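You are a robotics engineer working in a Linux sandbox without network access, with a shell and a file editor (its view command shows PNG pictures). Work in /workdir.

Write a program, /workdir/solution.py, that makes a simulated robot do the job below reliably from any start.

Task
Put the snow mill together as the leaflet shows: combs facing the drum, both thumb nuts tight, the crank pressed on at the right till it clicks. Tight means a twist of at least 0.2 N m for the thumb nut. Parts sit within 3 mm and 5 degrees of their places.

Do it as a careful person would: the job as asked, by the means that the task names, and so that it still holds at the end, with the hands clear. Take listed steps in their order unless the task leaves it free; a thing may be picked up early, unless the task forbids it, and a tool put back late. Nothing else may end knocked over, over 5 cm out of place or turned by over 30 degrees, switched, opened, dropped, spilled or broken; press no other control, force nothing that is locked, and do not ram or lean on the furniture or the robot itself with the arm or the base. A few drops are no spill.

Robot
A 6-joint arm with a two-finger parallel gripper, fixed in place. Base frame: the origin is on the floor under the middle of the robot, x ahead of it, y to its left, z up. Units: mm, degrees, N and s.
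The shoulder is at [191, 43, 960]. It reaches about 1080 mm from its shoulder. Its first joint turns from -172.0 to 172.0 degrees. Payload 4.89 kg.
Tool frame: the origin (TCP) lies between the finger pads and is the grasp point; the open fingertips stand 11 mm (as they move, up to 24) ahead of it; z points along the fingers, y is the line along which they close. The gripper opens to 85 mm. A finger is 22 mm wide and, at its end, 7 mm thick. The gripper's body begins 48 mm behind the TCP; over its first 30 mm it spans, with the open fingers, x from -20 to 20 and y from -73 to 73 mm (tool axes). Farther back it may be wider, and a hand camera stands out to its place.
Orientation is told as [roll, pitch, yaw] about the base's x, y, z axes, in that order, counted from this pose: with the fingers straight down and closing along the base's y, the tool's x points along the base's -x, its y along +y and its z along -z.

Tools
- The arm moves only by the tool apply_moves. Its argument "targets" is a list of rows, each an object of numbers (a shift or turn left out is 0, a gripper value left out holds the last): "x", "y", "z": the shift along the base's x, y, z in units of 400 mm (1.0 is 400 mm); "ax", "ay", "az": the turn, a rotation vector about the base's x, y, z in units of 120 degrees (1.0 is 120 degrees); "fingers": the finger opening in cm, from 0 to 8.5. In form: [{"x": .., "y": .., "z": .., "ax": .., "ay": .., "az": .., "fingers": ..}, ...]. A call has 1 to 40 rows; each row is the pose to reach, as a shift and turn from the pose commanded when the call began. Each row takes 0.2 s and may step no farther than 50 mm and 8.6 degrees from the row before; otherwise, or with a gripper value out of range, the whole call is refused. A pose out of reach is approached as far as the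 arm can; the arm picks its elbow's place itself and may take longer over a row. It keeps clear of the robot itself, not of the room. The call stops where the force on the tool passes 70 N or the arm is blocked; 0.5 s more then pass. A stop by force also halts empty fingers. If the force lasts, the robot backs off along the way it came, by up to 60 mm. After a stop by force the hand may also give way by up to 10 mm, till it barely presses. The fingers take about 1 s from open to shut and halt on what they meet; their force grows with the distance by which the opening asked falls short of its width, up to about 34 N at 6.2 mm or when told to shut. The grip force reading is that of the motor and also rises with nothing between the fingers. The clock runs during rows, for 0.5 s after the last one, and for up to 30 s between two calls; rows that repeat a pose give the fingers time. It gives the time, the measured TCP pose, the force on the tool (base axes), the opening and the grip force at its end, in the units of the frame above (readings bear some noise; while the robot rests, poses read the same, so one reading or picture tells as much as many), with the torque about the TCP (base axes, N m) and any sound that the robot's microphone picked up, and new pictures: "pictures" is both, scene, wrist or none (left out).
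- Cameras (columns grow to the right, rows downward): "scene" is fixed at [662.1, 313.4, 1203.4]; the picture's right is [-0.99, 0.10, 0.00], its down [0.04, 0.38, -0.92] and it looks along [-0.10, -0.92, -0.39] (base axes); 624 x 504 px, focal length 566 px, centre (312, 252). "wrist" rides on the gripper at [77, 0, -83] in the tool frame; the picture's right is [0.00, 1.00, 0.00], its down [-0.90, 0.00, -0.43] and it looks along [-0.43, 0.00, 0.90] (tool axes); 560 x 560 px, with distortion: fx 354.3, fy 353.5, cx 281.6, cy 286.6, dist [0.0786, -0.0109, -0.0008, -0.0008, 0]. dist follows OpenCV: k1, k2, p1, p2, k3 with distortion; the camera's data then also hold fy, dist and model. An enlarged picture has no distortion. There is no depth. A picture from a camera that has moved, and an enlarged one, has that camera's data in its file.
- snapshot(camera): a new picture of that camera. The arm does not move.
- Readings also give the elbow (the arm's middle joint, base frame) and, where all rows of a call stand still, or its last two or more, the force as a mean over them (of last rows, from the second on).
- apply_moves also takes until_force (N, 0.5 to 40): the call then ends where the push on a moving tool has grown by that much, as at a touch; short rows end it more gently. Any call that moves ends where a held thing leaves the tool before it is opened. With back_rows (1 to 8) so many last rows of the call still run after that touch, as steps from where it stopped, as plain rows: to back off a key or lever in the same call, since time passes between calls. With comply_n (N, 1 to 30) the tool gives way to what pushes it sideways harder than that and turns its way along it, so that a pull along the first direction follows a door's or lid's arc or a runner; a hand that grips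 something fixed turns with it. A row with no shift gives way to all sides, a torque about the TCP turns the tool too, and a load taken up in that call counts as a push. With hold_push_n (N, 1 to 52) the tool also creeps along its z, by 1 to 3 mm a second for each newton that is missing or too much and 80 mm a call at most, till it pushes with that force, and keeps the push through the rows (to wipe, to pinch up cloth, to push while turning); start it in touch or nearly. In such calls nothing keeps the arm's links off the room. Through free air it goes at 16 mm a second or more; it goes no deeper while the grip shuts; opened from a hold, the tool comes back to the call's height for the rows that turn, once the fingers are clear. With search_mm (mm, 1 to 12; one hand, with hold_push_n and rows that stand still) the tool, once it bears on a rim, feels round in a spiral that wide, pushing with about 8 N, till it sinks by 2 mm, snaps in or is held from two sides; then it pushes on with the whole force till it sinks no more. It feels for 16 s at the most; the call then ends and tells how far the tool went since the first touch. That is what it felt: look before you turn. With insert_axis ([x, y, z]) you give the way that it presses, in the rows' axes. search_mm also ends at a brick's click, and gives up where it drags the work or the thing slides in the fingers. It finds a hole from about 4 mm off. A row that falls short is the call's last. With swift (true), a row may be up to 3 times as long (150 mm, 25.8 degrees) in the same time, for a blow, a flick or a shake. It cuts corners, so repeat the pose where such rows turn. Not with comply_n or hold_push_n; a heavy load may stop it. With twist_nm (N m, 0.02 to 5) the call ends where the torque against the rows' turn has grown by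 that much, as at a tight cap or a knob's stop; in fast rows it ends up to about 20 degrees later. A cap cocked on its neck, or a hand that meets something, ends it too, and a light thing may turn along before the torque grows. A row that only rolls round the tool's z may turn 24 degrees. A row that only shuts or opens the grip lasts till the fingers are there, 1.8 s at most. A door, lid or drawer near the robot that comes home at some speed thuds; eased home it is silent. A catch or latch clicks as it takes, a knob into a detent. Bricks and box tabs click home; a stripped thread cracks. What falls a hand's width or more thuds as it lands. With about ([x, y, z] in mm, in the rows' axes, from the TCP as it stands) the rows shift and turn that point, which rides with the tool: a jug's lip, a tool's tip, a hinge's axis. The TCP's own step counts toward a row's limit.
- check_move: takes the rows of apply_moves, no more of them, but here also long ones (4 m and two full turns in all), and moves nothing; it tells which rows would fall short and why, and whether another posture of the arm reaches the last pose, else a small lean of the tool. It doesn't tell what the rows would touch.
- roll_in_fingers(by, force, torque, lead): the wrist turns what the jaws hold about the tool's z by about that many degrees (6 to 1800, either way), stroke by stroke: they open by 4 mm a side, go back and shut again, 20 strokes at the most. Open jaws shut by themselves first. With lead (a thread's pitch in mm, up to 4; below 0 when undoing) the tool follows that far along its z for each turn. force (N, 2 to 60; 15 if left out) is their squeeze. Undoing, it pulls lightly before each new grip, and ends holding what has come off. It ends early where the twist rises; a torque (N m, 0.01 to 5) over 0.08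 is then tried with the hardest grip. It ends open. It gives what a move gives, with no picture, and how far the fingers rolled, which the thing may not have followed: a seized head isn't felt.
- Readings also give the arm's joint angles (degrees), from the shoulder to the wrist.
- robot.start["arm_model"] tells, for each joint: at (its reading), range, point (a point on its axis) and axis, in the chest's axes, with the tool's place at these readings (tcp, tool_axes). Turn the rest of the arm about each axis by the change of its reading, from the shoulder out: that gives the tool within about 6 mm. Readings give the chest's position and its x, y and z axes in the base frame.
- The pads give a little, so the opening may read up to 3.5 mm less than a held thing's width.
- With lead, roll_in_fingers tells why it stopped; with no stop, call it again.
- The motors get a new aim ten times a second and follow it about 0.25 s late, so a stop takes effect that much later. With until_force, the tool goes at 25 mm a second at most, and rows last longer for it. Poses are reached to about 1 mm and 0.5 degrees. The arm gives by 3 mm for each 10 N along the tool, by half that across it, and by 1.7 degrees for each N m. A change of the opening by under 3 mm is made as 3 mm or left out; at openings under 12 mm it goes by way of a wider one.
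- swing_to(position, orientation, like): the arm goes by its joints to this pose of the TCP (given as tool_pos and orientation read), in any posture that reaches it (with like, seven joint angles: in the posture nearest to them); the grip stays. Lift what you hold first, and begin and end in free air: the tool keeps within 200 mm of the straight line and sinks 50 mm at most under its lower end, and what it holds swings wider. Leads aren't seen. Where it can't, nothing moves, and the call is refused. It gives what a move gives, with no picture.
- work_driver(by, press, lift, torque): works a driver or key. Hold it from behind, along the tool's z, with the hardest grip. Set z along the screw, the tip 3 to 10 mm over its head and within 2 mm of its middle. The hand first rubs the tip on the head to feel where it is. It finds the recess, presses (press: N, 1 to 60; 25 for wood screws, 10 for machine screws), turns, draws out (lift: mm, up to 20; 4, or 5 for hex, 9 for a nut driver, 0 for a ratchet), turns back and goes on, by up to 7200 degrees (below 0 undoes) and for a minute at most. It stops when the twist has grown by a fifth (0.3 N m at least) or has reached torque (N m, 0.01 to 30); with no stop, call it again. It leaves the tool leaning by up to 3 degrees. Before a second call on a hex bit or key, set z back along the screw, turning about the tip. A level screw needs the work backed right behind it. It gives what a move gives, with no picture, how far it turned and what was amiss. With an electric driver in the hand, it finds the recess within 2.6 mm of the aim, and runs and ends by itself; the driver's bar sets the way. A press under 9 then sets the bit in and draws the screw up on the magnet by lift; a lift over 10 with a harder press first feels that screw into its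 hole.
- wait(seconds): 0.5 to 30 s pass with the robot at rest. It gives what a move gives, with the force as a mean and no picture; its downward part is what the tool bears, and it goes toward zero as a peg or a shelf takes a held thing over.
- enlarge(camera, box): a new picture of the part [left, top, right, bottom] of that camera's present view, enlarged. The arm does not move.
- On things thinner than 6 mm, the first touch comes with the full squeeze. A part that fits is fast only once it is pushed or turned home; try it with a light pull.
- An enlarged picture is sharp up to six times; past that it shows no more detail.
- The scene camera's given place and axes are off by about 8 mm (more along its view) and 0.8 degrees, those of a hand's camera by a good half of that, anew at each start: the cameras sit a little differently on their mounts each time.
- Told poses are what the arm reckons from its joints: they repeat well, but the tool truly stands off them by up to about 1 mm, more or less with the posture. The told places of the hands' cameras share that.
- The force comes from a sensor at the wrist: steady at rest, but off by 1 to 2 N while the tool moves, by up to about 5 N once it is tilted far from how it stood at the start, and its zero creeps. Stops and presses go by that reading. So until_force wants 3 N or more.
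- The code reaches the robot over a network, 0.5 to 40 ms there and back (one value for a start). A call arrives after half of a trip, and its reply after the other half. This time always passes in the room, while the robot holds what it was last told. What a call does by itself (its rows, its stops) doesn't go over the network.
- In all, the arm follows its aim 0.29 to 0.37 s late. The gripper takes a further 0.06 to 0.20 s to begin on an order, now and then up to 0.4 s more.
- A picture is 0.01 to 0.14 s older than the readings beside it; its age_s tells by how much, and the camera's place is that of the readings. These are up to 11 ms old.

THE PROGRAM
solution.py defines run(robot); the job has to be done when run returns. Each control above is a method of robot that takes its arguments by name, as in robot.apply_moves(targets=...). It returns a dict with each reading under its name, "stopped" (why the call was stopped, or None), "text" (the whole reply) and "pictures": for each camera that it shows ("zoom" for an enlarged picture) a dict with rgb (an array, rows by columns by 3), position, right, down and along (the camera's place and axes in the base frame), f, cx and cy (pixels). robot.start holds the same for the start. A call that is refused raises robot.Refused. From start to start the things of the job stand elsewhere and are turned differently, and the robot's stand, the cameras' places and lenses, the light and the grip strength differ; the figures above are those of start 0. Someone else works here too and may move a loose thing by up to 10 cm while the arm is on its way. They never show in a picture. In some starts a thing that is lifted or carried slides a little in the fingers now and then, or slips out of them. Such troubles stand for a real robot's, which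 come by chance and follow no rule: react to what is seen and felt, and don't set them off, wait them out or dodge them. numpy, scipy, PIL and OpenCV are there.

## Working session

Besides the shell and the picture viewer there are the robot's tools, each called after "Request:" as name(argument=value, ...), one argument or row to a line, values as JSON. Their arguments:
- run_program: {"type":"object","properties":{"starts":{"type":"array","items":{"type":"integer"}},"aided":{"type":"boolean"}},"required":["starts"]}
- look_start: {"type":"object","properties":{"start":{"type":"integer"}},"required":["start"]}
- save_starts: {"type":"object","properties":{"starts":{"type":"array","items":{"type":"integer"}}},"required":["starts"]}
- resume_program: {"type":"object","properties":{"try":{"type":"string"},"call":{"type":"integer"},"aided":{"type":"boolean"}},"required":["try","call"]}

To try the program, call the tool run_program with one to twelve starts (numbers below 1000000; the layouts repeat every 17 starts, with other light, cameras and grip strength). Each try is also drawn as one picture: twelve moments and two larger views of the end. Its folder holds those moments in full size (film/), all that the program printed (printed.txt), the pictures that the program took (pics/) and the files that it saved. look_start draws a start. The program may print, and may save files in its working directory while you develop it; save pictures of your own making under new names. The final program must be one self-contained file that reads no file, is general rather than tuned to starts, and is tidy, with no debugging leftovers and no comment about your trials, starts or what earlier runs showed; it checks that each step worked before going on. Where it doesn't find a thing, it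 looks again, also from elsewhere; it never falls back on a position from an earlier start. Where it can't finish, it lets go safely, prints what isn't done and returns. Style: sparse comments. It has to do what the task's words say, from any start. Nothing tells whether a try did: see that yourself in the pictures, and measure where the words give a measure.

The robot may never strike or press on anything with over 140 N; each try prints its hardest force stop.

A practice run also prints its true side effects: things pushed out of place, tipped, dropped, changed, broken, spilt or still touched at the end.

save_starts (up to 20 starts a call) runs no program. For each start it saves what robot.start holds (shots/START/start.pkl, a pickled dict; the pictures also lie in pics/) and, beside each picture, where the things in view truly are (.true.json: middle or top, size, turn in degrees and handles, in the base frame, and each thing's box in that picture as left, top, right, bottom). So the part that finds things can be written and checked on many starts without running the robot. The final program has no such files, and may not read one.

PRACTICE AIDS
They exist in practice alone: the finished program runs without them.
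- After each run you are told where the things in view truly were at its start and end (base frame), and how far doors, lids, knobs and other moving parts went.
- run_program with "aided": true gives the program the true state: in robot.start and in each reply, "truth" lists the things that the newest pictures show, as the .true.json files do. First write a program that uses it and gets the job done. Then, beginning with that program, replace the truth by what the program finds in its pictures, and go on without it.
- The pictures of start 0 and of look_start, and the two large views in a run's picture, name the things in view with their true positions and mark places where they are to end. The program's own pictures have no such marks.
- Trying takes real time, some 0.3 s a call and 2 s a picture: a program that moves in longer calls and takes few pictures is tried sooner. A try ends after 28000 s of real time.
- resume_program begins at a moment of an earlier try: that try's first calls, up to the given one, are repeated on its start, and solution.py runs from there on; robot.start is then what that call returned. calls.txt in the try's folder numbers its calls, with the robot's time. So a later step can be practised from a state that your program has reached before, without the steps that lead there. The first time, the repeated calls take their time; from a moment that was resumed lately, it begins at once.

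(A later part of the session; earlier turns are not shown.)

```bash
cd /workdir && wc -l src/*.py && cat src/g_job.py
```

```text
   179 src/a_geom.py
   117 src/b_models.py
   324 src/c_vision.py
   187 src/d_arm.py
   102 src/d_kinds.py
   387 src/e_bench.py
   338 src/f_hands.py
   333 src/g_job.py
  1967 total


# ---------------------------------------------------------------- the job

RUNWAY = Model([box(-60, 75, -200, -60, 0, 60)])
CRANK_ROOM = Model([box(60, 140, -75, 75, 0, 60)])
TIPS = np.array([(s * x, t * 6.6, fingertip(0) - z) for x, z in ((11, 2.7), (8.5, 0)) for s in SIDES for t in SIDES])
PITCH = 1.0
TIGHT = 0.32
NUT_GAP = 34.0
HUB = 59.8


def feel_round(depth_at, enough, tries=9):
    """Tries small sideways offsets, near the best so far, till one lets the part in. Gives it, or None."""
    untried = [np.array(cell) * 0.55 for cell in itertools.product(range(-4, 5), repeat=2)]
    best, least = np.zeros(2), np.inf
    for _ in range(tries):
        untried.sort(key=lambda c: np.linalg.norm(c - best) + 0.3 * np.linalg.norm(c))
        offset = untried.pop(0)
        left = depth_at(offset)
        if left < enough:
            return offset
        if left < least - 1.2:
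            best, least = offset, left
    return None


class Job(Handler):
    def __init__(self, robot):
        super().__init__(robot)
        self.started = self.target = None

    def aim(self, mill, T):
        return mill @ T @ inv(self.hold)

    def pushing(self, part, home, handle):
        """The easiest start and end of a push into the bay with the shut fingertips."""
        options, along, run_up = [], self.mill[:3, 1], gap(home, part.pose)[0] + 9
        for side, lean, yaw in itertools.product(range(0, 360, 45), (0, 15, 25, 35, 45), range(0, 360, 90)):
            turned = pose(yaw=heading(self.mill) + side) @ pose(pitch=lean) @ pose(yaw=yaw - side) @ DOWN
            tips = carry(turned, TIPS)
            contact = carry(home, handle) - tips[tips @ along > (tips @ along).max() - 0.5].mean(0)
            start, near, end = (shifted(turned, contact - back * along) for back in (run_up, 3, 0))
            if self.kin.reaches(start) and self.kin.reaches(end) and (lean or not side):
                options.append((self.kin.effort(end), start, near, end))
        for _, start, near, end in sorted(options, key=lambda o: o[0]):
            if (self.room(end, 0, self.things([part]), limit=3) > 2 and self.height(end, 0) > 3
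                    and self.room(near, 0, [(part.kind.model, home)], limit=3) > 1.5
                    and all(self.room(T, 0, self.things(), limit=3) > 2 for T in self.rising(start))):
                return start, end
        raise Failed(f"no room to push the {part.kind.name}")

    def push(self, part, home, handle, force):
        """Pushes a part home by its handle. Tells how far short it stopped."""
        arm, along, home = self.arm, self.mill[:3, 1], self.mill @ home
        start, end = self.pushing(part, home, handle)
        arm.grip(0)
        self.travel(start)
        self.way_out = [start] + self.rising(start)[3:]
        if arm.feel(shifted(end, -7 * along), force, 3):
            arm.feel(shifted(end, 4 * along), force, 0.7)
        short = (end - arm.tool)[:3, 3] @ along
        trace("  push", round(tilt(end)), short, arm.force)
        part.pose = shifted(home, -max(0.0, short) * along)
        self.leave()
        return short

    def offset(self, part, seat, axis=2, move=False, strict=False):
        """How far a picture shows the part from its seat, looking mainly along one axis; None if it is not there."""
        model, T, others = part.kind.model, self.mill @ seat, self.things([part])
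        view = self.inspect(model, T, others, move)
        U = best_match([view], model, T, T @ grid((axis, 14, 1)), others, 0.7)[0]
        axes = shifted(self.mill, carry(U, model.middle) - self.mill[:3, 3])
        U, support = refine([view], model, U, np.r_[0.5 + 1.5 * np.eye(3)[axis], 1, 1, 1], others, axes=axes)
        likeness = best_match([view], model, U, U[None], others)[1] * part.kind.marked([view], U, others)
        trace("  confirm", part.kind.name, untwist(inv(T) @ U), round(support, 2), round(likeness, 2))
        return None if support < 0.52 or strict and likeness < 0.8 * part.kind.sure else inv(T) @ U

    def confirm(self, part, seat, axis=2):
        """Looks, twice if need be, whether the part sits in its place."""
        for move in (False, True, True):
            off = self.offset(part, seat, axis, move)
            if off is not None and gap(off, np.eye(4))[0] < 2.2 and gap(off, np.eye(4))[1] < 3.5:
                part.pose, part.seated = self.mill @ seat, True
                return
        if off is None:
            self.lose(part, "is not in its place")
        part.pose = self.mill @ seat @ off
        raise Failed(f"the {part.kind.name} does not sit right")

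    def find_again(self, point):
        """A part that was lost over the mill may have fallen into its place."""
        kind, seat = self.target or (None, None)
        if kind in self.missing() and np.hypot(*(carry(inv(self.mill), point) - seat[:3, 3])[:2]) < 60:
            part = Part(kind, self.mill @ seat)
            looks = [self.offset(part, seat, move=True, strict=True) for _ in range(3)]
            offsets = [off for off in looks if off is not None]
            if len(offsets) > 1:
                part.pose, self.started = part.pose @ offsets[0], part
                self.parts.append(part)
                return
        super().find_again(point)

    def slide_in(self, kind, way, home, handle):
        """Starts the drawer or the screen into the bay by its handle, and pushes it home."""
        arm = self.arm
        if self.started not in self.parts:
            self.fetch(kind, [way])
            self.way_out = [arm.tool]
            if not arm.follow([self.aim(self.mill, T) for T in way[1:-1]], 4, until_force=5):
                self.doubt = arm.tool[:3, 3]
                raise Failed(f"the {kind.name} met something on its way")
            self.regard()
            mill = self.mill_here()
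            self.way_out = [self.aim(mill, T) for T in way[-2::-1]]
            for side, drop in ((0, 0), (0, 1.2), (1.2, 0.6), (-1.2, 0.6), (0, -1.2), (0, 2.4)):
                start, end = (self.aim(mill, shifted(T, [side, 0, -drop])) for T in way[-2:])
                arm.settle(start)
                arm.feel(end, 5, 1.5)
                self.check_grip()
                trace("  slid", side, drop, round(gap(arm.tool, end)[0], 1))
                if gap(arm.tool, end)[0] < 6:
                    break
            else:
                raise Failed(f"the {kind.name} does not slide in")
            self.started = self.held
            self.let_go()
        part = self.started
        for force in (7, 12):
            short = self.push(part, home, handle, force)
            if short < -2.4:
                self.lose(part, "is not in the bay")
            if short < 1.5:
                part.pose, part.seated = self.mill @ home, True
                return
        self.confirm(part, home, 1)

    def lower(self, mill, seat, entry, end, enough, hug=0.0):
        """Lowers the held part to a height over its seat; on the rim, it feels round for the opening.
        Once inside, the part keeps to the right by hug."""
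        arm, self.way_out = self.arm, [self.arm.tool]

        def left(offset):
            depth = max(entry - 6, end + 3)
            stops = (0, entry + 2.5), (0, depth), (hug, min(depth, end + 5)), (hug, end)
            above, inside, near, last = (self.aim(mill, shifted(seat, np.r_[offset + [x, 0], z])) for x, z in stops)
            arm.settle(above)
            if arm.feel(inside, 4, 0.7) and arm.feel(near, 6, 2):
                arm.feel(last, 4, 0.6)
            self.check_grip()
            trace("  lower", offset, untwist(inv(seat) @ inv(mill) @ arm.tool @ self.hold))
            return (arm.tool - last)[2, 3]

        if feel_round(left, enough) is None:
            raise Failed(f"the {self.held.kind.name} does not go in")

    def drop_in(self, kind, seat, entry, end=-1.0, top=0.0, hug=0.0):
        part, self.started, self.target = self.started, None, (kind, seat)
        if part not in self.parts:
            self.fetch(kind, [[raised(seat, max(entry, top) + 8), raised(seat, max(end, 0.5))]])
            part = self.held
            self.lower(self.mill_here(), seat, entry, end, 2 if hug else min(7, (entry - end) / 2), hug)
            self.let_go(5)
        self.confirm(part, seat)

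    def tighten(self, part, tool, seat):
        """Turns a nut down its stud, stroke by stroke, from this tool pose. Tells whether it came tight."""
        arm, stud, things = self.arm, shifted(self.mill, (part.pose - self.mill)[:3, 3]), self.things([part])
        grasp, travel = inv(stud) @ tool, (stud - self.mill @ seat)[2, 3]

        def at(angle, turned):
            return stud @ pose(z=-min(travel, PITCH * turned / 360), yaw=angle) @ grasp

        def free(angle):
            return (abs(self.kin.solve(tool).roll - angle) < 160
                    and all(self.kin.reaches(T) and self.room(T, NUT_GAP, things, limit=1) > 0.5
                            for T in (at(angle, 0), at(angle, np.inf))))

        first, last = (max([0, *itertools.takewhile(free, range(s * 10, s * 200, s * 10))], key=abs) for s in SIDES)
        trace("  span", first, last, travel)
        angle, turned, snug, tight = 0.0, 0.0, False, False
        for _ in range(60):
            arm.grip(0)
            if not 22 < arm.width < 29:
                break
            stroke = [at(a, turned + angle - a) for a in np.linspace(angle, last, 2 + int(angle - last) // 20)[1:]]
            arm.follow(stroke, turn=1.5 if snug else 7, twist_nm=TIGHT if snug else 0.08)
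            met, middle = "torque" in str(arm.reply["stopped"]), (angle + last) / 2
            now = middle + wrap(heading(inv(stud) @ arm.tool @ inv(grasp)) - middle)
            turned, angle = turned + angle - now, first
            trace("  stroke", round(now), round(turned), arm.force, arm.reply["moment"], arm.width)
            tight, snug = snug and met, snug or met
            if tight or turned > 3600:
                break
            arm.grip(NUT_GAP)
            arm.go(*(at(a, turned) for a in np.linspace(now, first, 2 + int(first - now) // 20)[1:]))
            arm.settle(at(first, turned))
        arm.grip(NUT_GAP)
        self.way_out = self.rising(arm.tool)[2:]
        self.leave()
        return tight

    def screw_on(self, seat):
        """Sets a nut on its stud and turns it till it is tight."""
        arm, self.target = self.arm, (NUTS, seat)
        if self.started in self.parts:
            part = self.started
            way_in = self.rising(part.pose @ inv(self.hold))
            self.travel(way_in[-1])
            arm.grip(NUT_GAP)
            self.way_out = way_in[2:]
            if not self.straddle(way_in):
                self.lose(part, "is not on its stud")
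        else:
            self.fetch(NUTS, [[raised(seat, 20), raised(seat, 0.5)]], steep=9)
            self.lower(self.mill_here(), seat, 11.2, 5.5, 3)
            part, self.started, self.held = self.held, self.held, None
            part.pose = arm.tool @ self.hold
        tight = self.tighten(part, arm.tool, seat)
        self.confirm(part, seat)
        if not tight:
            raise Failed("the thumb nut is not tight")

    def press_on(self):
        """Slides the crank onto the shaft and presses till it clicks."""
        arm = self.arm
        way = self.fetch(CRANKS, [[pose(x, 0, 100, roll=roll) for x in (86, 58.5)] for roll in (8, 10, 6)])
        part, mill = self.held, self.mill_here()
        self.way_out, inward, arm.sounds = [arm.tool], -mill[:3, 0], ""

        def at(x, offset):
            return self.aim(mill, shifted(way[0], [x - way[0][0, 3], *offset]))

        def left(offset):
            arm.settle(at(80, offset))
            arm.feel(at(66, offset), 5, 0.7)
            self.check_grip()
            trace("  crank", offset, untwist(inv(mill) @ arm.tool @ self.hold))
            return (at(66, offset) - arm.tool)[:3, 3] @ inward

        offset = feel_round(left, 4)
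        if offset is None:
            raise Failed("the crank does not go onto the shaft")
        for force in (8, 14, 24):
            if "snap" not in arm.sounds:
                arm.feel(at(56, offset), force, 0.5)
                trace("  press", force, untwist(inv(mill) @ arm.tool @ self.hold), arm.sounds)
        if "snap" not in arm.sounds:
            raise Failed("the crank does not click")
        arm.settle(at(HUB, offset))
        self.let_go()
        arm.rest(3)
        seats = [pose(HUB, 0, 100, roll=roll) for roll in range(-170, 20, 10)]
        others = self.things([part])
        view = self.inspect(CRANK, self.mill @ seats[8], others)
        T, _ = max((best_match([view], CRANK, self.mill @ T, self.mill @ T @ grid((3, 5, 1)), others) for T in seats),
                   key=lambda found: found[1])
        trace("  hangs", untwist(inv(self.mill) @ T), _)
        self.confirm(part, inv(self.mill) @ T, 0)

    def look_round(self):
        self.find_mill()
        self.calibrate()
        self.survey()
        if len(self.parts) < 8:
            raise Failed("the parts are not in sight")
        self.ground = cv2.convexHull(np.float32([carry(inv(self.mill), p.pose[:3, 3])[:2] for p in self.parts]))
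        self.reserved = [(RUNWAY, self.mill), (CRANK_ROOM, self.mill)]

    def steps(self):
        """The leaflet's steps: a name, a method and its arguments."""
        yield "drawer", self.slide_in, DRAWERS, [
            pose(24, -112, 45), pose(0, -112, 30), pose(0, -112, 7.5), pose(0, -58, 7.5)
        ], pose(0, 0.5, 5.8), (0, -65.6, 30)
        yield "screen", self.slide_in, SCREENS, [
            pose(26, -100, 90), pose(26, -100, 78), pose(0, -100, 74), pose(0, -97, 67.4, roll=-3), pose(0, -54, 66.9)
        ], pose(0, 0.2, 66.4), (0, -69.1, 9)
        for s, side in zip(SIDES, ("right", "left")):
            yield f"{side} bearing", self.drop_in, BEARINGS, pose(s * 46.2, 0, 84.7), 36
        for yaw, side in ((180, "back"), (0, "front")):
            yield f"{side} comb", self.drop_in, COMBS, pose(yaw=yaw) @ pose(0, -31.3, 78.4), 42
        yield "drum", self.drop_in, DRUMS, pose(0, 0, 100), 25, -1.0, 45
        for s, side in zip(SIDES, ("right", "left")):
            yield f"{side} keeper", self.drop_in, KEEPERS, pose(s * 46.2, 0, 100.7), 20, 4.8, 0, s * 0.7
        yield "hopper", self.drop_in, HOPPERS, pose(0, 0, 120.2), 14.4
        for s, side in zip(SIDES, ("back", "front")):
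            yield f"{side} thumb nut", self.screw_on, pose(*s * STUD, 123.5)
        yield "crank", self.press_on
        yield "lid", self.drop_in, LIDS, pose(0, 0, 162.2), 7.6

    def attempt(self, step, *arguments):
        """Does a step, trying again after each mishap."""
        self.started = self.target = None
        for count in range(12):
            try:
                self.recover(keep_hold=count % 2 == 1)
                return step(*arguments)
            except (Failed, self.robot.Refused) as failure:
                reason = failure
        raise Stuck(reason)

    def unload(self):
        """Lowers a part that is still held onto whatever is below it."""
        if self.held:
            self.arm.feel(raised(self.arm.tool, -self.height(self.arm.tool, self.arm.width, self.load())), 4, 3)
            self.let_go()

    def rise(self):
        self.travel(self.kin.nearest(raised(self.arm.tool, 80)))

    def withdraw(self):
        """Puts down what is held and takes the hand up and away."""
        self.doubt = None
        for move in (self.recover, self.unload, self.rise):
            try:
                move()
            except (Failed, self.robot.Refused) as failure:
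                print("While withdrawing:", failure)


def run(robot):
    job = Job(robot)
    to_do = list(job.steps())
    try:
        job.attempt(job.look_round)
        while to_do:
            job.attempt(*to_do[0][1:])
            del to_do[0]
    except Exception as failure:
        trace("FAILED", repr(failure), [(f.name, f.lineno) for f in _tb.extract_tb(failure.__traceback__)][1:])
        print(f"Stopped: {failure}. Not fitted:", ", ".join(name for name, *_ in to_do))
    job.withdraw()
```

```bash
cd /workdir && grep -v "^  review" runs/031_start83/log.txt | tail -50
```

```text
  grip screen 11.9 11.2 [0.3 0.9 1.5]
  regard [0.47 0.87 0.78] [ 0.34  0.01 -0.16 -0.2  -0.15  0.06] [ 0.24  0.27 -1.33]
  regard [0.47 0.85 0.76] [-0.11  0.06 -0.56  0.14  0.05 -0.1 ] [ 0.35  0.46 -0.23]
  mill [-0.26  0.53 -0.18 -0.    0.01 -0.09] 0.8
  slid 0 0 1.0
  push 15 0.03436365139153748 [0.5 0.6 0. ]
  == step 2 call 230 view 35
fetch bearing 0.3 0 35.2
  locate bearing 0.57 [-0.03  0.03  0.09 -0.    0.    0.17]
  grip bearing 19.1 19.2 [0.2 0.5 0.6]
  regard [0.36 0.66 0.59] [ 0.13 -0.02 -0.12 -0.06  0.34  0.09] [0.48 0.5  0.26]
  mill [-0.31  0.09  0.01 -0.02  0.   -0.02] 0.87
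  lower [0. 0.] [-0.12 -0.25  0.32  0.27  0.17  0.13]
  confirm bearing [ 0.13 -0.44  0.16 -0.12 -0.11  0.08] 0.99 0.52
  == step 3 call 263 view 39
fetch bearing 0.2 0 35.2
  locate bearing 0.6 [ 0.11 -0.06  0.05 -0.   -0.    0.1 ]
  grip bearing 19.1 19.2 [-0.1  0.3  0.6]
  regard [0.36 0.65 0.58] [-0.28 -0.03 -0.02  0.39  0.47 -0.05] [0.16 0.3  0.59]
  mill [-0.    0.29  0.2  -0.01  0.   -0.05] 0.81
  lower [0. 0.] [ 0.48 -0.09 -0.13 -0.48  0.02 -0.2 ]
  confirm bearing [ 0.6  -0.27  0.25 -0.08  0.15 -0.22] 0.95 0.51
  == step 4 call 300 view 43
fetch comb 0.1 0 20
  locate comb 0.77 [-0.74 -0.61  0.04 -0.    0.   -0.09]
  grip comb 4.1 4 [ 0.5 -0.4  0.5]
  regard [0.34 0.73 0.63] [-0.43 -0.08 -0.04  0.06 -0.02 -0.15] [ 0.47  0.48 -0.94]
  mill [-0.24  0.13 -0.2  -0.01  0.02 -0.07] 0.81
  lower [0. 0.] [ 0.47 -0.07  0.52 -0.06  0.01 -0.18]
  confirm comb [ 0.25  0.25  0.63  0.37 -0.16 -0.46] 0.87 0.64
  == step 5 call 337 view 47
fetch comb 1.3 0 20
  locate comb 0.63 [-0.21 -0.07 -0.1  -0.01  0.   -0.18]
  grip comb 4.1 4 [0.2 0.4 0.6]
  regard [0.34 0.71 0.62] [ 0.09  0.02  0.1   0.05 -0.39  0.16] [ 0.78  0.42 -1.04]
  mill [-0.07  0.47 -0.41  0.04  0.05 -0.02] 0.8
  lower [0. 0.] [-0.47 -0.02 42.53 -0.2   0.27 -0.14]
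  lower [-0.55  0.  ] [-0.8  -0.56  0.53 -0.1   0.17 -0.04]
  confirm comb [-0.02 -0.22  0.44 -0.22 -0.02  0.18] 0.81 0.57
  == step 6 call 381 view 51
fetch drum 0.4 0 85.0
  locate drum 0.57 [ 0.53 -0.19 -0.18 -0.   -0.    0.24]
  grip drum 70.5 71 [0.8 0.4 1.2]
   ! the drum slipped out of the fingers (call 404, view 53)
  confirm drum [ -0.09  -0.33 -10.36  -0.03  -0.37   0.13] 0.69 0.21
  confirm drum [-0.44  0.18 -2.65 -0.01 -0.34 -0.31] 0.66 0.22
  confirm drum [ -0.07  -0.44 -10.78  -0.03  -0.1    0.27] 0.67 0.22
FAILED Stuck('the drum is not found') [('_nattempt', 2042), ('attempt', 1932), ('drop_in', 1795), ('fetch', 1605), ('arrange', 1591)]
Stopped: the drum is not found. Not fitted: drum, right keeper, left keeper, hopper, back thumb nut, front thumb nut, crank, lid
cpu 177
```

```bash
cd /workdir && cat src/f_hands.py
```

```text
# ---------------------------------------------------------------- picking and placing

HOVER = 72.0
LIFT = 42.0
STEEP = 58.0
AWKWARD = 15.0
SQUEEZE = 12.0
# (cost, turn) away from a square grasp, for blocks in tight places: the pads square them up
SKEWS = sorted(((AWKWARD + abs(yaw) / 5 + abs(tip) / 2 if yaw or tip else 0, pose(yaw=yaw, pitch=tip))
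                for yaw in (0, -10, 10, -20, 20) for tip in (0, -8, 8)), key=lambda skew: skew[0])

Plan = collections.namedtuple("Plan", "cost part grasp way_in opening hold way")


class Handler(Bench):
    """Picks parts up and sets them down. A way is a list of part poses in the mill's frame."""

    def __init__(self, robot):
        super().__init__(robot)
        self.reserved, self.way_out, self.gripped = [], [], 0.0
        self.doubt, self.origin, self.misses = None, None, []

    def rising(self, tool, out=UP):
        return [tool] + [self.kin.nearest(shifted(tool, rise * out)) for rise in (8, 18, 30, LIFT, HOVER)]

    def loose(self):
        return [p for p in self.parts if not p.seated and p.kind is not RESTS]

    def taking(self, part, grasp, things, skews=SKEWS[:1]):
        """The easiest way to this grasp, from above or along the fingers, as (cost, poses, opening), or None."""
        misses = sum(missed is grasp for missed in self.misses)
        shape = DRAWER_WALLS if part.kind is DRAWERS else part.kind.model
        tools = [part.pose @ twin @ inv(grasp.hold) for twin in part.kind.twins if misses < 2]
        tools = sorted((tool for tool in tools if tilt(tool) < STEEP), key=self.kin.effort)
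        for (penalty, skew), slanting, tool in itertools.product(skews, (False, True), tools):
            axes = pose(*carry(part.pose, shape.middle), heading(tool @ pose(yaw=90)))
            tool = axes @ skew @ inv(axes) @ tool
            out = -tool[:3, 2] if slanting else UP
            if self.height(tool, grasp.width) < 1.5 or not all(map(self.kin.reaches, (tool, shifted(tool, 18 * out)))):
                continue
            way_in = self.rising(tool, out)
            for cost, extra, margin in ((0, 16, 3), (2, 8, 2), (AWKWARD, 6, 1)):
                opening = min(OPEN, grasp.width + extra)
                if all(self.room(T, opening, things, limit=4) > margin
                       and clearance(gripper(opening), T, shape, part.pose, 2) > 0.7 for T in way_in):
                    return self.kin.effort(tool) + cost + penalty + 3 * (misses + slanting), way_in, opening
        return None

    def sweep(self, way, hold):
        tools = [self.mill @ T @ inv(hold) for T in way]
        return tools[:1] + self.kin.path(tools, 12)

    def passes(self, part, hold, width, way, without=(), margin=0.5):
        """Whether the hand can bring a part along its way and let go of it there."""
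        tools = self.sweep(way, hold)
        if not all(self.kin.reaches(T) and self.height(T, width) > margin for T in tools):
            return False
        things = self.things([part, *without])
        loose = [(p.kind.model, p.pose) for p in self.loose() if p is not part and p not in without]
        return (all(self.room(T, width + 5, things, limit=1) > margin for T in self.rising(tools[-1]))
                and all(self.room(T, width, things, limit=1) > margin for T in tools[::-1])
                and all(self.room(T, width, loose, [(part.kind.model, hold)], 6) > 5 for T in tools))

    def plan(self, parts, ways, without=(), steep=STEEP, limit=np.inf):
        """The cheapest plan to bring one of these parts along one of the ways, the first preferred, or None."""
        options, takes, best = [], {}, None
        for part in parts:
            for grasp in part.kind.grasps:
                least = min(tilt(part.pose @ twin @ inv(grasp.hold)) for twin in part.kind.twins)
                for (rank, way), twin in itertools.product(enumerate(ways), part.kind.twins if least < STEEP else ()):
                    end = self.mill @ way[-1] @ inv(grasp.hold @ twin)
                    if tilt(end) < steep and self.kin.reaches(end):
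                        cost = grasp.cost + least / 6 + self.kin.effort(end) + rank / 12
                        options.append((cost, least, part, grasp, grasp.hold @ twin, way))
        for cost, least, part, grasp, hold, way in sorted(options, key=lambda o: o[0]):
            if cost >= limit:
                break
            key = id(part), id(grasp)
            if key not in takes:
                askew = part.kind in (BEARINGS, KEEPERS) and grasp.width < 20 and cost + AWKWARD < limit
                takes[key] = self.taking(part, grasp, self.things([part, *without]), SKEWS if askew else SKEWS[:1])
            if takes[key]:
                effort, way_in, opening = takes[key]
                cost += effort - least / 6
                if cost < limit and self.passes(part, hold, grasp.width, way, without):
                    best, limit = Plan(cost, part, grasp, way_in, opening, hold, way), cost - 0.3
        return best

    def lose(self, part, why):
        self.parts.remove(part)
        self.held, self.doubt = None, part.pose[:3, 3]
        raise Failed(f"the {part.kind.name} {why}")

    def check_grip(self):
        if self.held and self.arm.width < self.gripped - min(3.5, self.gripped / 2):
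            self.held.pose = self.arm.tool @ self.hold
            self.lose(self.held, "slipped out of the fingers")

    def locate(self, part):
        """Corrects a lying part's pose by a close picture."""
        model, others = part.kind.model, self.things([part])
        seen, unhidden = (self.in_sight(model, part.pose, things, self.arm.tool) for things in (others, []))
        view = self.inspect(model, part.pose, others, seen < 0.6 * unhidden and part.pose[2, 3] < self.table() + 50)
        T, score = self.weigh(part.kind, part.pose, [view], others, 4)
        trace("  locate", part.kind.name, round(score, 2), untwist(inv(part.pose) @ T))
        if score < 0.9 * part.kind.sure:
            self.lose(part, "is no longer there")
        part.pose = T

    def pick(self, plan):
        """Looks once more, grips the part and lifts it."""
        arm, part, expected = self.arm, plan.part, plan.part.pose
        self.travel(plan.way_in[-1])
        arm.grip(OPEN if self.room(arm.tool, OPEN, self.things(), limit=6) > 5 else plan.opening)
        self.locate(part)
        way_in = [part.pose @ inv(expected) @ T for T in plan.way_in]
        if gap(way_in[0], plan.way_in[0])[0] > 4:
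            raise Failed(f"the {part.kind.name} lies otherwise than thought")
        arm.grip(plan.opening)
        if gap(arm.tool, way_in[-1])[0] > 10:
            self.travel(self.kin.nearest(way_in[-1]))
        self.way_out = [self.kin.nearest(T) for T in way_in[2:]]
        self.misses.append(plan.grasp)
        if not (arm.follow(self.way_out[-2::-1], 5, until_force=5) and self.straddle(way_in)):
            self.lose(part, "is not where the fingers went for it")
        arm.grip(plan.grasp.width - SQUEEZE)
        trace("  grip", part.kind.name, arm.width, plan.grasp.width, arm.force)
        if not -min(4, plan.grasp.width / 2) < arm.width - plan.grasp.width < 2:
            arm.grip(plan.opening)
            self.lose(part, "was missed by the fingers")
        self.held, self.gripped, self.origin, self.misses = part, arm.width, inv(self.mill) @ part.pose, []
        self.hold = centred(inv(arm.tool) @ way_in[0] @ plan.hold, plan.hold)
        self.way_out = self.way_out[:1 if part.kind is DRUMS else 3]
        self.leave()
        self.check_grip()

    def straddle(self, way_in):
        """Lowers the open fingers over the last stretch, edging sideways if one of them lands on the part."""
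        for side in (0, 0.8, -0.8):
            T = way_in[0] @ pose(y=side)
            self.arm.settle(way_in[2] @ pose(y=side))
            if self.arm.feel(T, 5, 1.5):
                self.arm.settle(T)
                return True
            if gap(self.arm.tool, T)[0] < 2:
                return True
        return False

    def leave(self):
        """Takes the hand back out of a tight place."""
        way, self.way_out = self.way_out, []
        if way:
            self.arm.go(way[0], step=6)
            self.arm.go(*way[1:] or way, step=20)

    def regard(self):
        """Finds how the part sits in the fingers."""
        arm, model = self.arm, self.held.kind.model
        view, T = self.close_up(model, arm.tool @ self.hold), arm.tool @ self.hold
        self.check_grip()
        pads, found = arm.tool @ pose(z=fingertip(arm.width) - 5), [(0.85 * self.held.kind.sure, T)]
        rock, swivel = {DRUMS: (0, 0), LIDS: (14, 12)}.get(self.held.kind, (14, 0))
        search = pads @ grid((0, 8, 1), (2, 8, 1), (4, rock, 2), (5, swivel, 2)) @ inv(pads) @ T
        for guess, bonus in ((T, 1.12), (best_match([view], model, T, search, blur=0.7)[0], 1)):
            U = refine([view], model, guess, [1, 0.4, 0.7, 0.6, rock / 7, 0.6], axes=pads)[0]
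            found.append((bonus * best_match([view], model, U, U[None], blur=0.4)[1], U))
        score, U = max(found, key=lambda f: f[0])
        trace("  regard", np.array([f[0] for f in found]), untwist(inv(pads) @ U @ inv(T) @ pads), arm.force)
        self.hold = inv(arm.tool) @ U

    def mill_here(self):
        """The mill's pose as the camera sees it from where the hand stands."""
        view = self.picture(carry(self.mill, list(itertools.product((-55, 55), (-65, 65), (60, 125)))))
        others = self.things()[1:] + [(model, self.arm.tool @ hold) for model, hold in self.load()]
        T, support = refine([view], MILL, self.mill, [0.6, 0.6, 0.3, 0.05, 0.05, 0.15], others, (1.2, 0.7, 0.4, 0.2))
        trace("  mill", untwist(inv(self.mill) @ T), round(support, 2))
        return T if support > 0.4 else self.mill

    def let_go(self, extra=6.0):
        self.check_grip()
        self.held.pose, self.held = self.arm.tool @ self.hold, None
        self.arm.grip(self.arm.width + extra)
        self.way_out = self.rising(self.arm.tool)[2:]
        self.leave()

    def spots(self, part, lying, keep_off=()):
        """Free places on the table for a part in this attitude: the roomy and the near ones first, at last any."""
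        model, now, taken = part.kind.model, carry(inv(self.mill), part.pose[:3, 3])[:2], []
        places = itertools.product(range(-400, 400, 20), range(-280, 200, 20))
        places = sorted(places, key=lambda p: np.linalg.norm(p - now))
        for margin, choosy in ((45, True), (25, True), (12, True), (8, False)):
            things = self.things([part]) + list(keep_off) + (self.reserved if choosy else [])
            inset, spare = (min(model.radius - 25, 25), 50) if choosy else (-5, -30)
            for x, y in (p for p in places if cv2.pointPolygonTest(self.ground, p, True) > inset):
                post = carry(self.mill, [[x, y, 5]])
                if (any(np.hypot(x - a, y - b) < 45 for a, b in taken)
                        or self.kin.solve(shifted(DOWN, post[0])).spare.min() < spare
                        or any(other.nearness(carry(inv(O), post), margin) < margin for other, O in things)):
                    continue
                for yaw in range(0, 360, 30):
                    T = placed(model, lying, x, y, 0, yaw)
                    if all(clearance(model, self.mill @ T, *thing, margin) >= margin for thing in things):
                        taken.append((x, y))
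                        yield T

    def set_down(self, spot):
        """Lowers the held part till the table bears it."""
        arm, part = self.arm, self.held
        self.travel(self.kin.nearest(self.mill @ raised(spot, LIFT) @ inv(self.hold)))
        self.regard()
        tool, self.way_out = self.mill @ spot @ inv(self.hold), [arm.tool]
        if not arm.feel(raised(tool, 5), 5, 4):
            self.reserved.append((part.kind.model, self.mill @ spot))
            self.doubt = tool[:3, 3]
            raise Failed(f"something lies where the {part.kind.name} was to be put down")
        arm.feel(raised(tool, -1.5), 3, 0.7)
        self.let_go()
        part.pose = self.mill @ spot

    def put_back(self):
        """Sets the held part down anywhere."""
        part = self.held
        part.pose = self.arm.tool @ self.hold
        spots = [itertools.islice(self.spots(part, lying), 100) for lying in (part.kind.lying, *part.kind.fallen)]
        for spot in itertools.chain(spots[0], [self.origin], *spots[1:]):
            tool = self.mill @ spot @ inv(self.hold)
            spot = raised(spot, max(0.0, 1 - self.height(tool, self.arm.width)))
            if tilt(tool) < STEEP + 15 and self.passes(part, self.hold, self.arm.width, [raised(spot, 20), spot]):
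                return self.set_down(spot)
        self.set_down(self.origin)

    def prepare(self, parts, ways, steep=STEEP, limit=np.inf, patience=2):
        """A plan, after moving aside the loose parts that stand in its way, or None."""
        for _ in range(6):
            plan = self.plan(parts, ways, (), steep, limit)
            if plan or not patience:
                return plan
            plan = self.plan(parts, ways, self.loose(), steep, limit)
            if not plan:
                return None
            shapes = [(gripper(plan.opening), T) for T in plan.way_in]
            for T in self.sweep(plan.way, plan.hold):
                shapes += [(gripper(plan.grasp.width + 5), T), (plan.part.kind.model, T @ plan.hold)]
            blocker = min((p for p in self.loose() if p is not plan.part),
                          key=lambda p: min(clearance(p.kind.model, p.pose, *shape, 60) for shape in shapes))
            if not self.park(blocker, self.spots(blocker, blocker.kind.lying, shapes), patience - 1):
                return None
        return None

    def park(self, part, spots, patience=1):
        """Moves a part to one of these places. Tells whether it could."""
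        plan = self.prepare([part], [[raised(T, 20), T] for T in itertools.islice(spots, 36)], patience=patience)
        if plan:
            trace("park", part.kind.name, untwist(plan.way[-1]).round(), round(plan.cost, 1), round(tilt(plan.way_in[0])), (plan.way_in[2] - plan.way_in[0])[:3, 3].round(), plan.grasp.width)
            self.pick(plan)
            self.set_down(plan.way[-1])
        return bool(plan)

    def regrasp(self, part, ways, steep, limit):
        """Lays a part as its ways need it, or a stage nearer to upright. Tells whether it could."""
        def usable(*attitudes):
            return {k for k, grasp in enumerate(kind.grasps)
                    if any(tilt(T @ twin @ inv(grasp.hold)) < STEEP for T in attitudes for twin in kind.twins)}

        def handy(spot):
            trial = Part(kind, self.mill @ spot)
            if lying is kind.lying:
                return self.plan([trial], ways, self.loose(), steep, limit)
            return any(self.taking(trial, kind.grasps[k], self.things([part])) for k in onward)

        kind, attitudes = part.kind, (part.kind.lying, *part.kind.fallen)
        for lying in attitudes:
            if lying[2, 2] > part.pose[2, 2] - 0.5 and usable(lying) & usable(part.pose):
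                onward = usable(lying) & usable(*(T for T in attitudes if T[2, 2] > lying[2, 2] + 0.5))
                if self.park(part, filter(handy, itertools.islice(self.spots(part, lying), 150))):
                    return True
                if lying is kind.lying and part.pose[2, 2] < 0.7 and self.park(part, self.spots(part, lying)):
                    return True
        return False

    def arrange(self, kind, ways, steep):
        """A plan for a part of this kind, an easy one if possible, after whatever shifting of parts that takes."""
        def at_hand():
            if not any(p.kind is kind for p in self.loose()):
                self.arm.grip(OPEN)
                self.survey(True)
            return [p for p in self.loose() if p.kind is kind]

        for limit in (AWKWARD, np.inf):
            for _ in range(5):
                parts = at_hand()
                if not parts:
                    raise Stuck(f"the {kind.name} is not found")
                plan = self.prepare(parts, ways, steep, limit)
                if plan:
                    return plan
                if not any(self.regrasp(part, ways, steep, limit) for part in parts):
                    break
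        self.doubt = parts[0].pose[:3, 3]
        raise Failed(f"no way to bring the {kind.name} to the mill")

    def fetch(self, kind, ways, steep=STEEP):
        """Brings a part of this kind to the start of one of the ways, and tells which."""
        if self.held and self.held.kind is not kind:
            self.recover()
        if not self.held:
            plan = self.arrange(kind, ways, steep)
            trace("fetch", kind.name, round(plan.cost, 1), round(tilt(plan.way_in[0])), plan.opening)
            self.pick(plan)
            ways = [plan.way]
        for way in ways:
            if self.passes(self.held, self.hold, self.arm.width, way, margin=-1.5):
                self.travel(self.mill @ way[0] @ inv(self.hold))
                self.regard()
                if self.passes(self.held, self.hold, self.arm.width, way, margin=-1.5):
                    return way
        self.put_back()
        raise Failed(f"the {kind.name} has slid in the fingers")

    def recover(self, keep_hold=False):
        """Gets the hand clear and looks again where something is amiss."""
        self.leave()
        self.check_grip()
        if self.held and not (keep_hold and self.doubt is None):
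            self.put_back()
        if self.doubt is not None:
            if self.height(self.arm.tool, self.arm.width) < HOVER:
                self.arm.go(*self.rising(self.arm.tool)[2:], step=20)
            self.arm.grip(OPEN)
            self.find_again(self.doubt)
            self.doubt = None


def centred(hold, planned):
    """A hold after the pads have squared the part up: only what lies in their plane is left of its offset."""
    return twist(untwist(hold @ inv(planned)) * [1, 0, 1, 0, 1, 0]) @ planned
```

```bash
cd /workdir && cat src/e_bench.py
```

```text
# ---------------------------------------------------------------- the bench

class Bench:
    """What stands where, and how to move and look around without touching it."""

    def __init__(self, robot):
        self.robot, self.arm = robot, Arm(robot)
        self.kin = self.arm.kin
        self.mill = self.leaflet = self.ground = self.held = self.hold = None
        self.parts = []

    def things(self, without=()):
        fixed = [(MILL, self.mill), (LEAFLET, self.leaflet)]
        loose = [(p.kind.model, p.pose) for p in self.parts if p is not self.held and p not in without]
        return [(model, T) for model, T in fixed + loose if T is not None]

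    def table(self):
        return TABLE if self.mill is None else self.mill[2, 3]

    def load(self):
        return [(self.held.kind.model, self.hold)] if self.held else []

    def room(self, tool, width, things, load=(), limit=12.0):
        """The least room around the hand, its load and the arm's links."""
        balls, least = self.kin.links(tool), limit
        for model, T in [(gripper(width), tool)] + [(model, tool @ hold) for model, hold in load]:
            for other, O in things:
                least = clearance(model, T, other, O, least)
        for other, O in things:
            least = other.nearness(carry(inv(O), balls), least + 50) - 50
        return min(least, balls[:, 2].min() - self.table() - 50)

    def height(self, tool, width, load=()):
        """How far the hand and its load are over the table."""
        return min(carry(tool @ hold, model.corners)[:, 2].min()
                   for model, hold in [(gripper(width), np.eye(4)), *load]) - self.table()

    def harm(self, tools):
        """How bad it would be if the load fell from each of these poses: from high up, or onto or beside something."""
        model = self.held.kind.model
        points = np.array([carry(T @ self.hold, model.frame[::1 + len(model.frame) // 60]) for T in tools])
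        harm = 1 + ((points[..., 2].min(1) - self.table()) / 55) ** 2
        for other, O in self.things():
            local = carry(inv(O), points * [1, 1, 0] + [0, 0, O[2, 3]])
            distance = np.linalg.norm(local - np.clip(local, other.low, other.high), axis=2).min(1)
            harm += np.interp(distance, *(((0, 60), (8, 0)) if other is MILL else ((0, 25), (5, 0))))
        inside = [cv2.pointPolygonTest(self.ground, p[:2], True) for p in carry(inv(self.mill), points.mean(1))]
        return harm + np.interp(inside, (-30, 50), (5, 0))

    def low_way(self, start, goal, clear):
        """The stops of the least harmful way for a load over a lattice, or None. clear(A, B) tells if a leg is free."""
        a, b = self.kin.split(start), self.kin.split(goal)
        ahead, (low, high) = (b - a)[:3] * [1, 1, 0], sorted((a[2], b[2]))
        count, across = int(np.linalg.norm(ahead) // 45) + 1, 45 * unit(cross(ahead, UP))
        levels = {*(low + np.array([0, 15, 35])), *np.arange(low + 60, high - 10, 30), *(high + np.array([0, 12, 30]))}
        stops = [start, goal]
        for share in np.arange(-2, count + 3) / count:
            middle = self.kin.join(np.r_[a[:3] + share * ahead, (a + np.clip(share, 0, 1) * (b - a))[3:]])
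            stops += [shifted(middle, side * across + [0, 0, z - a[2]]) for side in range(-4, 5) for z in levels]
        places, harm = np.array(stops)[:, :3, 3], self.harm(stops)
        lengths = cdist(places, places)
        costs = csr_matrix((lengths + 1) * (harm + harm[:, None]) * (lengths < 80))
        free = functools.lru_cache(None)(lambda j, k: clear(stops[j], stops[k]))
        for _ in range(300):
            before, chain = csgraph.dijkstra(costs, indices=1, return_predecessors=True)[1], [0]
            while chain[-1] > 1 or len(chain) == 1:
                chain.append(before[chain[-1]])
            if chain[-1] != 1:
                break
            blocked = [k for k in chain[1:-1] if not free(k, k)]
            legs = [] if blocked else [(j, k) for j, k in zip(chain, chain[1:]) if not free(j, k)]
            if not blocked and not legs:
                return [self.kin.nearest(stops[k]) for k in chain[1:-1]]
            costs.data[np.isin(costs.indices, blocked)] = np.inf
            for j, k in legs:
                costs[j, k] = costs[k, j] = np.inf
        return None

    def routes(self, goal):
        """Ways to the goal: low, straight, over the top or round about; those that keep well clear come first."""
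        def room(T):
            return min(self.room(T, self.arm.width, things, load), self.height(T, self.arm.width, load))

        def leg(A, B):
            return [self.kin.nearest(T) for T in self.kin.line(A, B, 13, 5)]

        def spare(poses, enough):
            """The least room on the way. Right over either end it need not be more than at that end."""
            least = 12.0
            for T in poses:
                free = room(T) if self.kin.reaches(T, 0) else 0
                if not any(free > own - 1 and np.hypot(*(T - E)[:2, 3]) < 10 and gap(T, E)[1] < 3 for E, own in ends):
                    least = min(least, free)
                if least < enough:
                    break
            return least

        def detours():
            if load and np.hypot(*(goal - start)[:2, 3]) > 40:
                yield self.low_way(start, goal, lambda A, B: spare(leg(A, B), 11.9) > 11.9) or ()
            yield ()
            for rise in (0, 15, 30, 50, 80, 130, 190, 260):
                yield [shifted(T, [0, 0, max(start[2, 3], goal[2, 3]) + rise - T[2, 3]]) for T in (start, goal)]
            for shifts in np.random.default_rng(0).uniform((-140, -140, 0), (140, 140, 160), (150, 2, 3)):
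                if max((least for least, _ in tight), default=0) < 2.5:
                    yield [self.kin.nearest(shifted(T, shift)) for T, shift in zip((start, goal), shifts)]

        start, things, load, tight = self.arm.tool, self.things(), self.load(), []
        ends, stride = [(T, room(T)) for T in (start, goal)], 2 if load else 3
        for between in detours():
            stops = [start, *between, goal]
            legs = [leg(A, B) for A, B in zip(stops, stops[1:]) if sum(gap(A, B)) > 0.5]
            path = [T for poses in legs for T in poses[:-1][stride - 1::stride] + poses[-1:]] or [goal]
            least = spare(itertools.chain(*legs), 1.5)
            if least > 11.9:
                yield path
            elif least >= 1.5:
                tight.append((least, path))
        yield from (path for _, path in sorted(tight, key=lambda t: -t[0]))

    def travel(self, goal):
        for path in self.routes(goal):
            if self.arm.can_pass(path):
                return self.arm.go(*path, step=44)
        raise Failed("no clear way for the hand")

    def outlooks(self, point, distance, slant=0.0, roll=None):
        """Tool poses from which the hand camera sees this point, those nearest the slant and the wrist's roll first."""
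        roll, options = self.kin.solve(self.arm.tool).roll if roll is None else roll, []
        for lean, yaw, share in itertools.product((25.5, 13, 0, -15), range(0, 360, 15), (1.0, 0.8)):
            turned = pose(yaw=yaw, pitch=lean) @ DOWN
            T = shifted(turned, point - carry(turned @ self.arm.mount, [0, 0, distance * share]))
            if self.kin.reaches(T, 6) and np.hypot(*(T[:3, 3] - self.kin.foot)[:2]) > 430:
                cost = abs(25.5 - lean - slant) * 6 + abs(self.kin.solve(T).roll - roll) * 0.3 + (1 - share) * 400
                options.append((cost, T))
        things = self.things()
        for _, T in sorted(options, key=lambda o: o[0]):
            if self.room(T, self.arm.width, things, self.load(), 25) >= 25:
                yield T

    def look_at(self, point, reach, distance, slant=0.0, roll=None):
        """A picture of the table within reach of a point, or None if the arm cannot get one."""
        for T in itertools.islice(self.outlooks(point, distance, slant, roll), 4):
            try:
                self.travel(T)
            except Failed:
                continue
            return self.picture(point + reach * np.array([[1, 0, 0], [-1, 0, 0], [0, 1, 0], [0, -1, 0]])
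                                @ pose(yaw=heading(T))[:3, :3].T)
        return None

    def picture(self, points=None):
        self.arm.rest()
        return self.arm.picture(points)

    def close_up(self, model, T, margin=10.0):
        return self.picture(carry(T, list(itertools.product(*zip(model.low - margin, model.high + margin)))))

    def in_sight(self, model, T, others, tool):
        """The length of a model's edges that the hand camera would see from this pose."""
        camera = tool @ self.arm.mount
        index = model.showing(carry(inv(T), camera[:3, 3]))
        points = carry(T, model.points[index])
        local = carry(inv(camera), points)
        seen = np.abs(local[:, :2]).max(1) < 0.7 * local[:, 2]
        for other, O in [*others, (gripper(self.arm.width), tool)]:
            seen[seen] = ~other.hides(carry(inv(O), points[seen]), carry(inv(O), camera[:3, 3]), 0.2)
        return model.weights[index][seen].sum()

    def inspect(self, model, T, others, move=False):
        """A close picture of a placed model, from elsewhere if too little of it shows from here."""
        if move or self.in_sight(model, T, others, self.arm.tool) < 70:
            tools = [U for slant in (0, 35)
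                     for U in itertools.islice(self.outlooks(carry(T, model.middle), 210, slant), 24)
                     if gap(U, self.arm.tool)[1] > 25]
            if tools:
                self.travel(max(tools, key=lambda U: self.in_sight(model, T, others, U)))
        return self.close_up(model, T)

    def scene(self):
        picture = self.robot.snapshot(camera="scene")["pictures"]["scene"]
        camera = pose(*picture["position"])
        camera[:3, :3] = np.c_[picture["right"], picture["down"], picture["along"]]
        return View(picture, camera)

    def spot_mill(self, view):
        """The mill's rough pose from the teal patches of a picture, or None."""
        patches = cv2.morphologyEx(np.uint8(teal(view.rgb)), cv2.MORPH_OPEN, np.ones((5, 5)))
        _, _, stats, centres = cv2.connectedComponentsWithStats(patches)
        spots, found = [], [(0.45, None)]
        for area, centre in zip(stats[1:, 4], centres[1:]):
            ray = view.camera[:3, :3] @ np.r_[(centre - view.centre) / view.f, 1]
            depth = (TABLE + 65 - view.camera[2, 3]) / min(ray[2], -1e-3)
            spot = view.camera[:3, 3] + depth * ray
            if np.hypot(*spot[:2]) < 1150:
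                spots.append((area * depth ** 2, *spot[:2]))
        for _, x, y in sorted(spots, reverse=True)[:2]:
            plan = TableMap([view], pose(x, y, TABLE), (-150, 150), (-150, 150))
            for T, flip in itertools.product(plan.find(MILL, np.eye(4), 180, 4), (0, 180)):
                T = T @ pose(yaw=flip)
                T = best_match([view], MILL, T, T @ grid((0, 6, 2), (1, 6, 2), (2, 8, 4), (5, 3, 1.5)), blur=1.5)[0]
                T, support = refine([view], MILL, T, [5, 5, 5, 0.1, 0.1, 3], reaches=(3, 2, 1))
                facing = T[:2, 1] @ T[:2, 3] > 0
                found.append((support + 0.08 * facing, T))
        return max(found, key=lambda f: f[0])[1]

    def spot_leaflet(self, views):
        T, mill = self.mill @ pose(0, 185), [(MILL, self.mill)]
        outlines = [Outline(view, LEAFLET, T, hand=False, border=-5000) for view in views]
        for search, blur in ((grid((0, 200, 10), (1, 100, 6), (5, 12, 2)), 4),
                             (grid((0, 10, 2), (1, 6, 1), (5, 2, 0.5)), 1)):
            T = (T @ search)[np.argmax(sum(o.match(T @ search, blur) for o in outlines))]
        self.leaflet = refine(views, LEAFLET, T, [4, 4, 1, 0.3, 0.1, 1], mill, (4, 2))[0]

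    def find_mill(self):
        """Spots the mill with the room's camera or by looking round, and then from above."""
        while self.kin.solve(self.arm.tool).swing < MAST_SWING + 3:
            axis = pose(*self.kin.foot)
            self.arm.go(axis @ pose(yaw=4) @ inv(axis) @ self.arm.tool)
        points = (carry(pose(yaw=swing), [780, 0, TABLE]) for swing in (-45, -20, -70, 10, 45, 75))
        for view in itertools.chain([self.scene()], (self.look_at(point, 380, 520) for point in points)):
            self.mill = self.spot_mill(view) if view else None
            if self.mill is not None:
                break
        else:
            raise Failed("the mill is not in sight")
        self.spot_leaflet([view])
        for slant in (0, 15, 25):
            near = self.look_at(carry(self.mill, [0, 0, 60]), 230, 330, slant)
            mill = self.spot_mill(near) if near else None
            if mill is not None:
                self.mill = mill
                return self.spot_leaflet([view, near])

    def calibrate(self):
        arm, views, pads = self.arm, [], []
        facing = self.kin.solve(shifted(DOWN, self.mill[:3, 3]))
        outline = carry(self.mill, list(itertools.product((-55, 55), (-75, 75), (70, 135))))
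        for roll, height in ((150, 175), (100, 250), (45, 175), (-45, 175), (-80, 250), (-135, 175)):
            T = shifted(pose(yaw=facing.roll - roll) @ DOWN, carry(self.mill, [0, 0, height]))
            self.travel(self.kin.nearest(T))
            views.append(self.picture(outline))
        self.travel(self.kin.nearest(shifted(arm.tool, self.mill[:3, :3] @ [0, -130, 20])))
        for width in (24, 50, OPEN):
            arm.grip(width)
            tips = itertools.product((-14, 14), (-width / 2 - 12, width / 2 + 12), (-22, 26))
            pads.append(self.picture(carry(arm.tool, list(tips))))
        mill, mount, support = calibration(views, pads, self.mill, arm.mount)
        trace("CAL", untwist(mill), untwist(inv(MOUNT) @ mount), support)
        if support < 0.6:
            raise Failed("the pictures of the mill do not agree")
        self.mill, arm.mount = mill, mount

    def weigh(self, kind, T, views, others, reach=2.0):
        """The pose near T of a part that lies on the table, and how well the pictures bear it out."""
        search = grid((0, reach, 1), (1, reach, 1), (5, 2 + reach, 2))
        T, score = best_match(views, kind.model, T, around(kind.model, T, search), others, 0.8)
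        if score < kind.sure / 2:
            return T, score / 2
        T = refine(views, kind.model, T, [1.5, 1.5, 0.3, 0.05, 0.05, 3], others, (1.5, 0.8, 0.4, 0.2))[0]
        return T, best_match(views, kind.model, T, T[None], others)[1]

    def review(self, views):
        """Forgets the loose parts that these pictures no longer show in their places."""
        for part in [p for p in self.parts if not p.seated]:
            model, others = part.kind.model, self.things([part])
            if sum(Outline(view, model, part.pose, others).weights.sum() for view in views) > 0.3 * model.weights.sum():
                T, score = self.weigh(part.kind, part.pose, views, others)
                trace("  review", part.kind.name, round(score, 2), untwist(inv(part.pose) @ T))
                part.pose = T
                if score < 0.85 * part.kind.sure:
                    self.parts.remove(part)

    def fits_in(self, kind, T):
        """Whether a part at this pose would be a new one, not a known one or a picture in the leaflet."""
        middle = carry(T, kind.model.middle)
        x, y, _ = carry(inv(self.leaflet), middle)
        if abs(x) < 230 and y > -8:
            return False
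        return all(clearance(kind.model, T, other, O, 0) > (-1.5 if other is kind.model else -4)
                   and (other is not kind.model or np.linalg.norm(carry(O, other.middle) - middle) > 14)
                   for other, O in self.things())

    def candidates(self, kind, views, plan, lyings, batch=slice(24), askew=0, hints=()):
        """The places where these pictures may show a part, as (score, pose), the best first."""
        def weigh(T, reach=2.0):
            T, score = self.weigh(kind, T, views, known, reach)
            if score > kind.sure / 2:
                seen = sum(Outline(view, model, T, known).weights.sum() for view in views if view.shows(model, T))
                score *= kind.marked(views, T, known)
                score *= min(1, seen / model.weights[model.showing(carry(inv(T), T[:3, 3] + [3, 2, 900]))].sum())
            return score, T

        def best_first(found):
            return sorted(found, key=lambda f: -f[0])

        model, known = kind.model, self.things()
        guesses = [T for lying in lyings
                   for T in plan.find(model, lying, kind.period if lying is kind.lying else 360, batch.stop)[batch]]
        if kind is DRUMS:
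            guesses += [p.pose @ pose(z=33) @ flip for p in self.parts if p.kind is RESTS for flip in turns(180)]
        found = best_first(map(weigh, [*guesses, *hints]))
        found = best_first(found + [weigh(T @ turn, 4) for _, T in found[:3] for turn in kind.mimics if T[2, 2] > 0.9])
        if askew and found and model.radius < 30:
            x, y, _ = carry(found[0][1], model.middle)
            found = best_first(found + [weigh(placed(model, lying, x, y, self.table(), yaw), 4)
                                        for lying in lyings for yaw in range(0, 360, 15)])
        for _, T in found[:askew]:
            score, T = weigh(propped(views, model, T, known), 0)
            if carry(T, model.corners)[:, 2].min() > self.table() - 2.5:
                found.append((0.88 * score, T))
        trace("  search", kind.name, len(views), np.array([(s, T[2, 2]) for s, T in best_first(found)[:5]]).T); trace()
        return best_first(found)

    def missing(self):
        return [kind for kind in KINDS if sum(p.kind is kind for p in self.parts) < kind.count]

    def search(self, views, xs, ys):
        """Adds the missing parts that these pictures show standing on a patch of the table."""
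        plan = None
        for kind in self.missing():
            if plan is None or kind in (COMBS, NUTS):
                plan = TableMap(views, self.mill, xs, ys, self.things())
            for batch in (slice(24), slice(24, 160)):
                for score, T in self.candidates(kind, views, plan, [kind.lying], batch):
                    if score > kind.sure and kind in self.missing() and self.fits_in(kind, T):
                        self.parts.append(Part(kind, T))
                if kind not in self.missing():
                    break

    def hunt(self, views, xs, ys, checked):
        """Looks closely at each place of a patch where a missing part may lie, in any way, but those checked before."""
        def bare(views, xs, ys):
            covers = [(TOWER if model is MILL else model, T) for model, T in self.things() if model is not REST]
            return TableMap(views, self.mill, xs, ys, covers)

        plan = bare(views, xs, ys)
        for kind in self.missing():
            lyings, looks = (kind.lying, *kind.fallen, *kind.leaning), 0
            for score, T in self.candidates(kind, views, plan, lyings, slice(40), 3):
                point = carry(T, kind.model.middle)
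                if score < 0.5 * kind.sure or looks == 3 or kind not in self.missing():
                    break
                if self.fits_in(kind, T) and all(k is not kind or np.linalg.norm(point - at) > 35 for k, at in checked):
                    checked.append((kind, point))
                    looks, (x, y, _) = looks + 1, carry(inv(self.mill), point)
                    close = self.circle(point, kind.model.radius + 45)
                    near = bare(close, (x - 110, x + 110), (y - 110, y + 110))
                    for score, U in self.candidates(kind, close, near, lyings, slice(10), 5, [T]) if close else ():
                        there = np.linalg.norm(carry(U, kind.model.middle) - point) < 50
                        if score > 0.85 * kind.sure and there and self.fits_in(kind, U):
                            self.parts.append(Part(kind, U))
                            break

    def circle(self, point, reach):
        """Close pictures of a point from above and from three sides."""
        return list(filter(None, (self.look_at(point, reach, 220, slant, roll)
                                  for slant, roll in ((0, None), (25, -110), (25, 0), (25, 110)))))

    def survey(self, fallen=False):
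        """Looks over the table, from above and then from other sides, till all parts are found."""
        views, checked, patch = [], [], ((-450, 420), (-330, 230))
        for slant, shift in ((0, 0), (25, 50), (35, -50)):
            for x, y in ((0, -170), (-260, -170), (-260, 60), (0, 70), (240, 60), (240, -170)):
                views += filter(None, [self.look_at(carry(self.mill, [x + shift, y, 10]), 190, 340, slant)])
            self.spot_leaflet(views)
            self.review(views)
            if not fallen:
                self.search(views, *patch)
            if fallen or slant:
                self.hunt(views, *patch, checked)
            if not self.missing():
                return

    def find_again(self, point):
        """Looks what has changed around a point, and then, for what is missing, all over the table."""
        views, checked, (x, y, _) = [], [], carry(inv(self.mill), point)
        for shots in (((0, 0, 0), (25, 0, -40)), ((0, 70, 30), (0, -70, 30))):
            for slant, dx, dy in shots:
                views += filter(None, [self.look_at(carry(self.mill, [x + dx, y + dy, 10]), 170, 300, slant)])
            self.review(views)
            self.hunt(views, (x - 190, x + 190), (y - 190, y + 190), checked)
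            if not self.missing():
                return
        self.survey(True)
```

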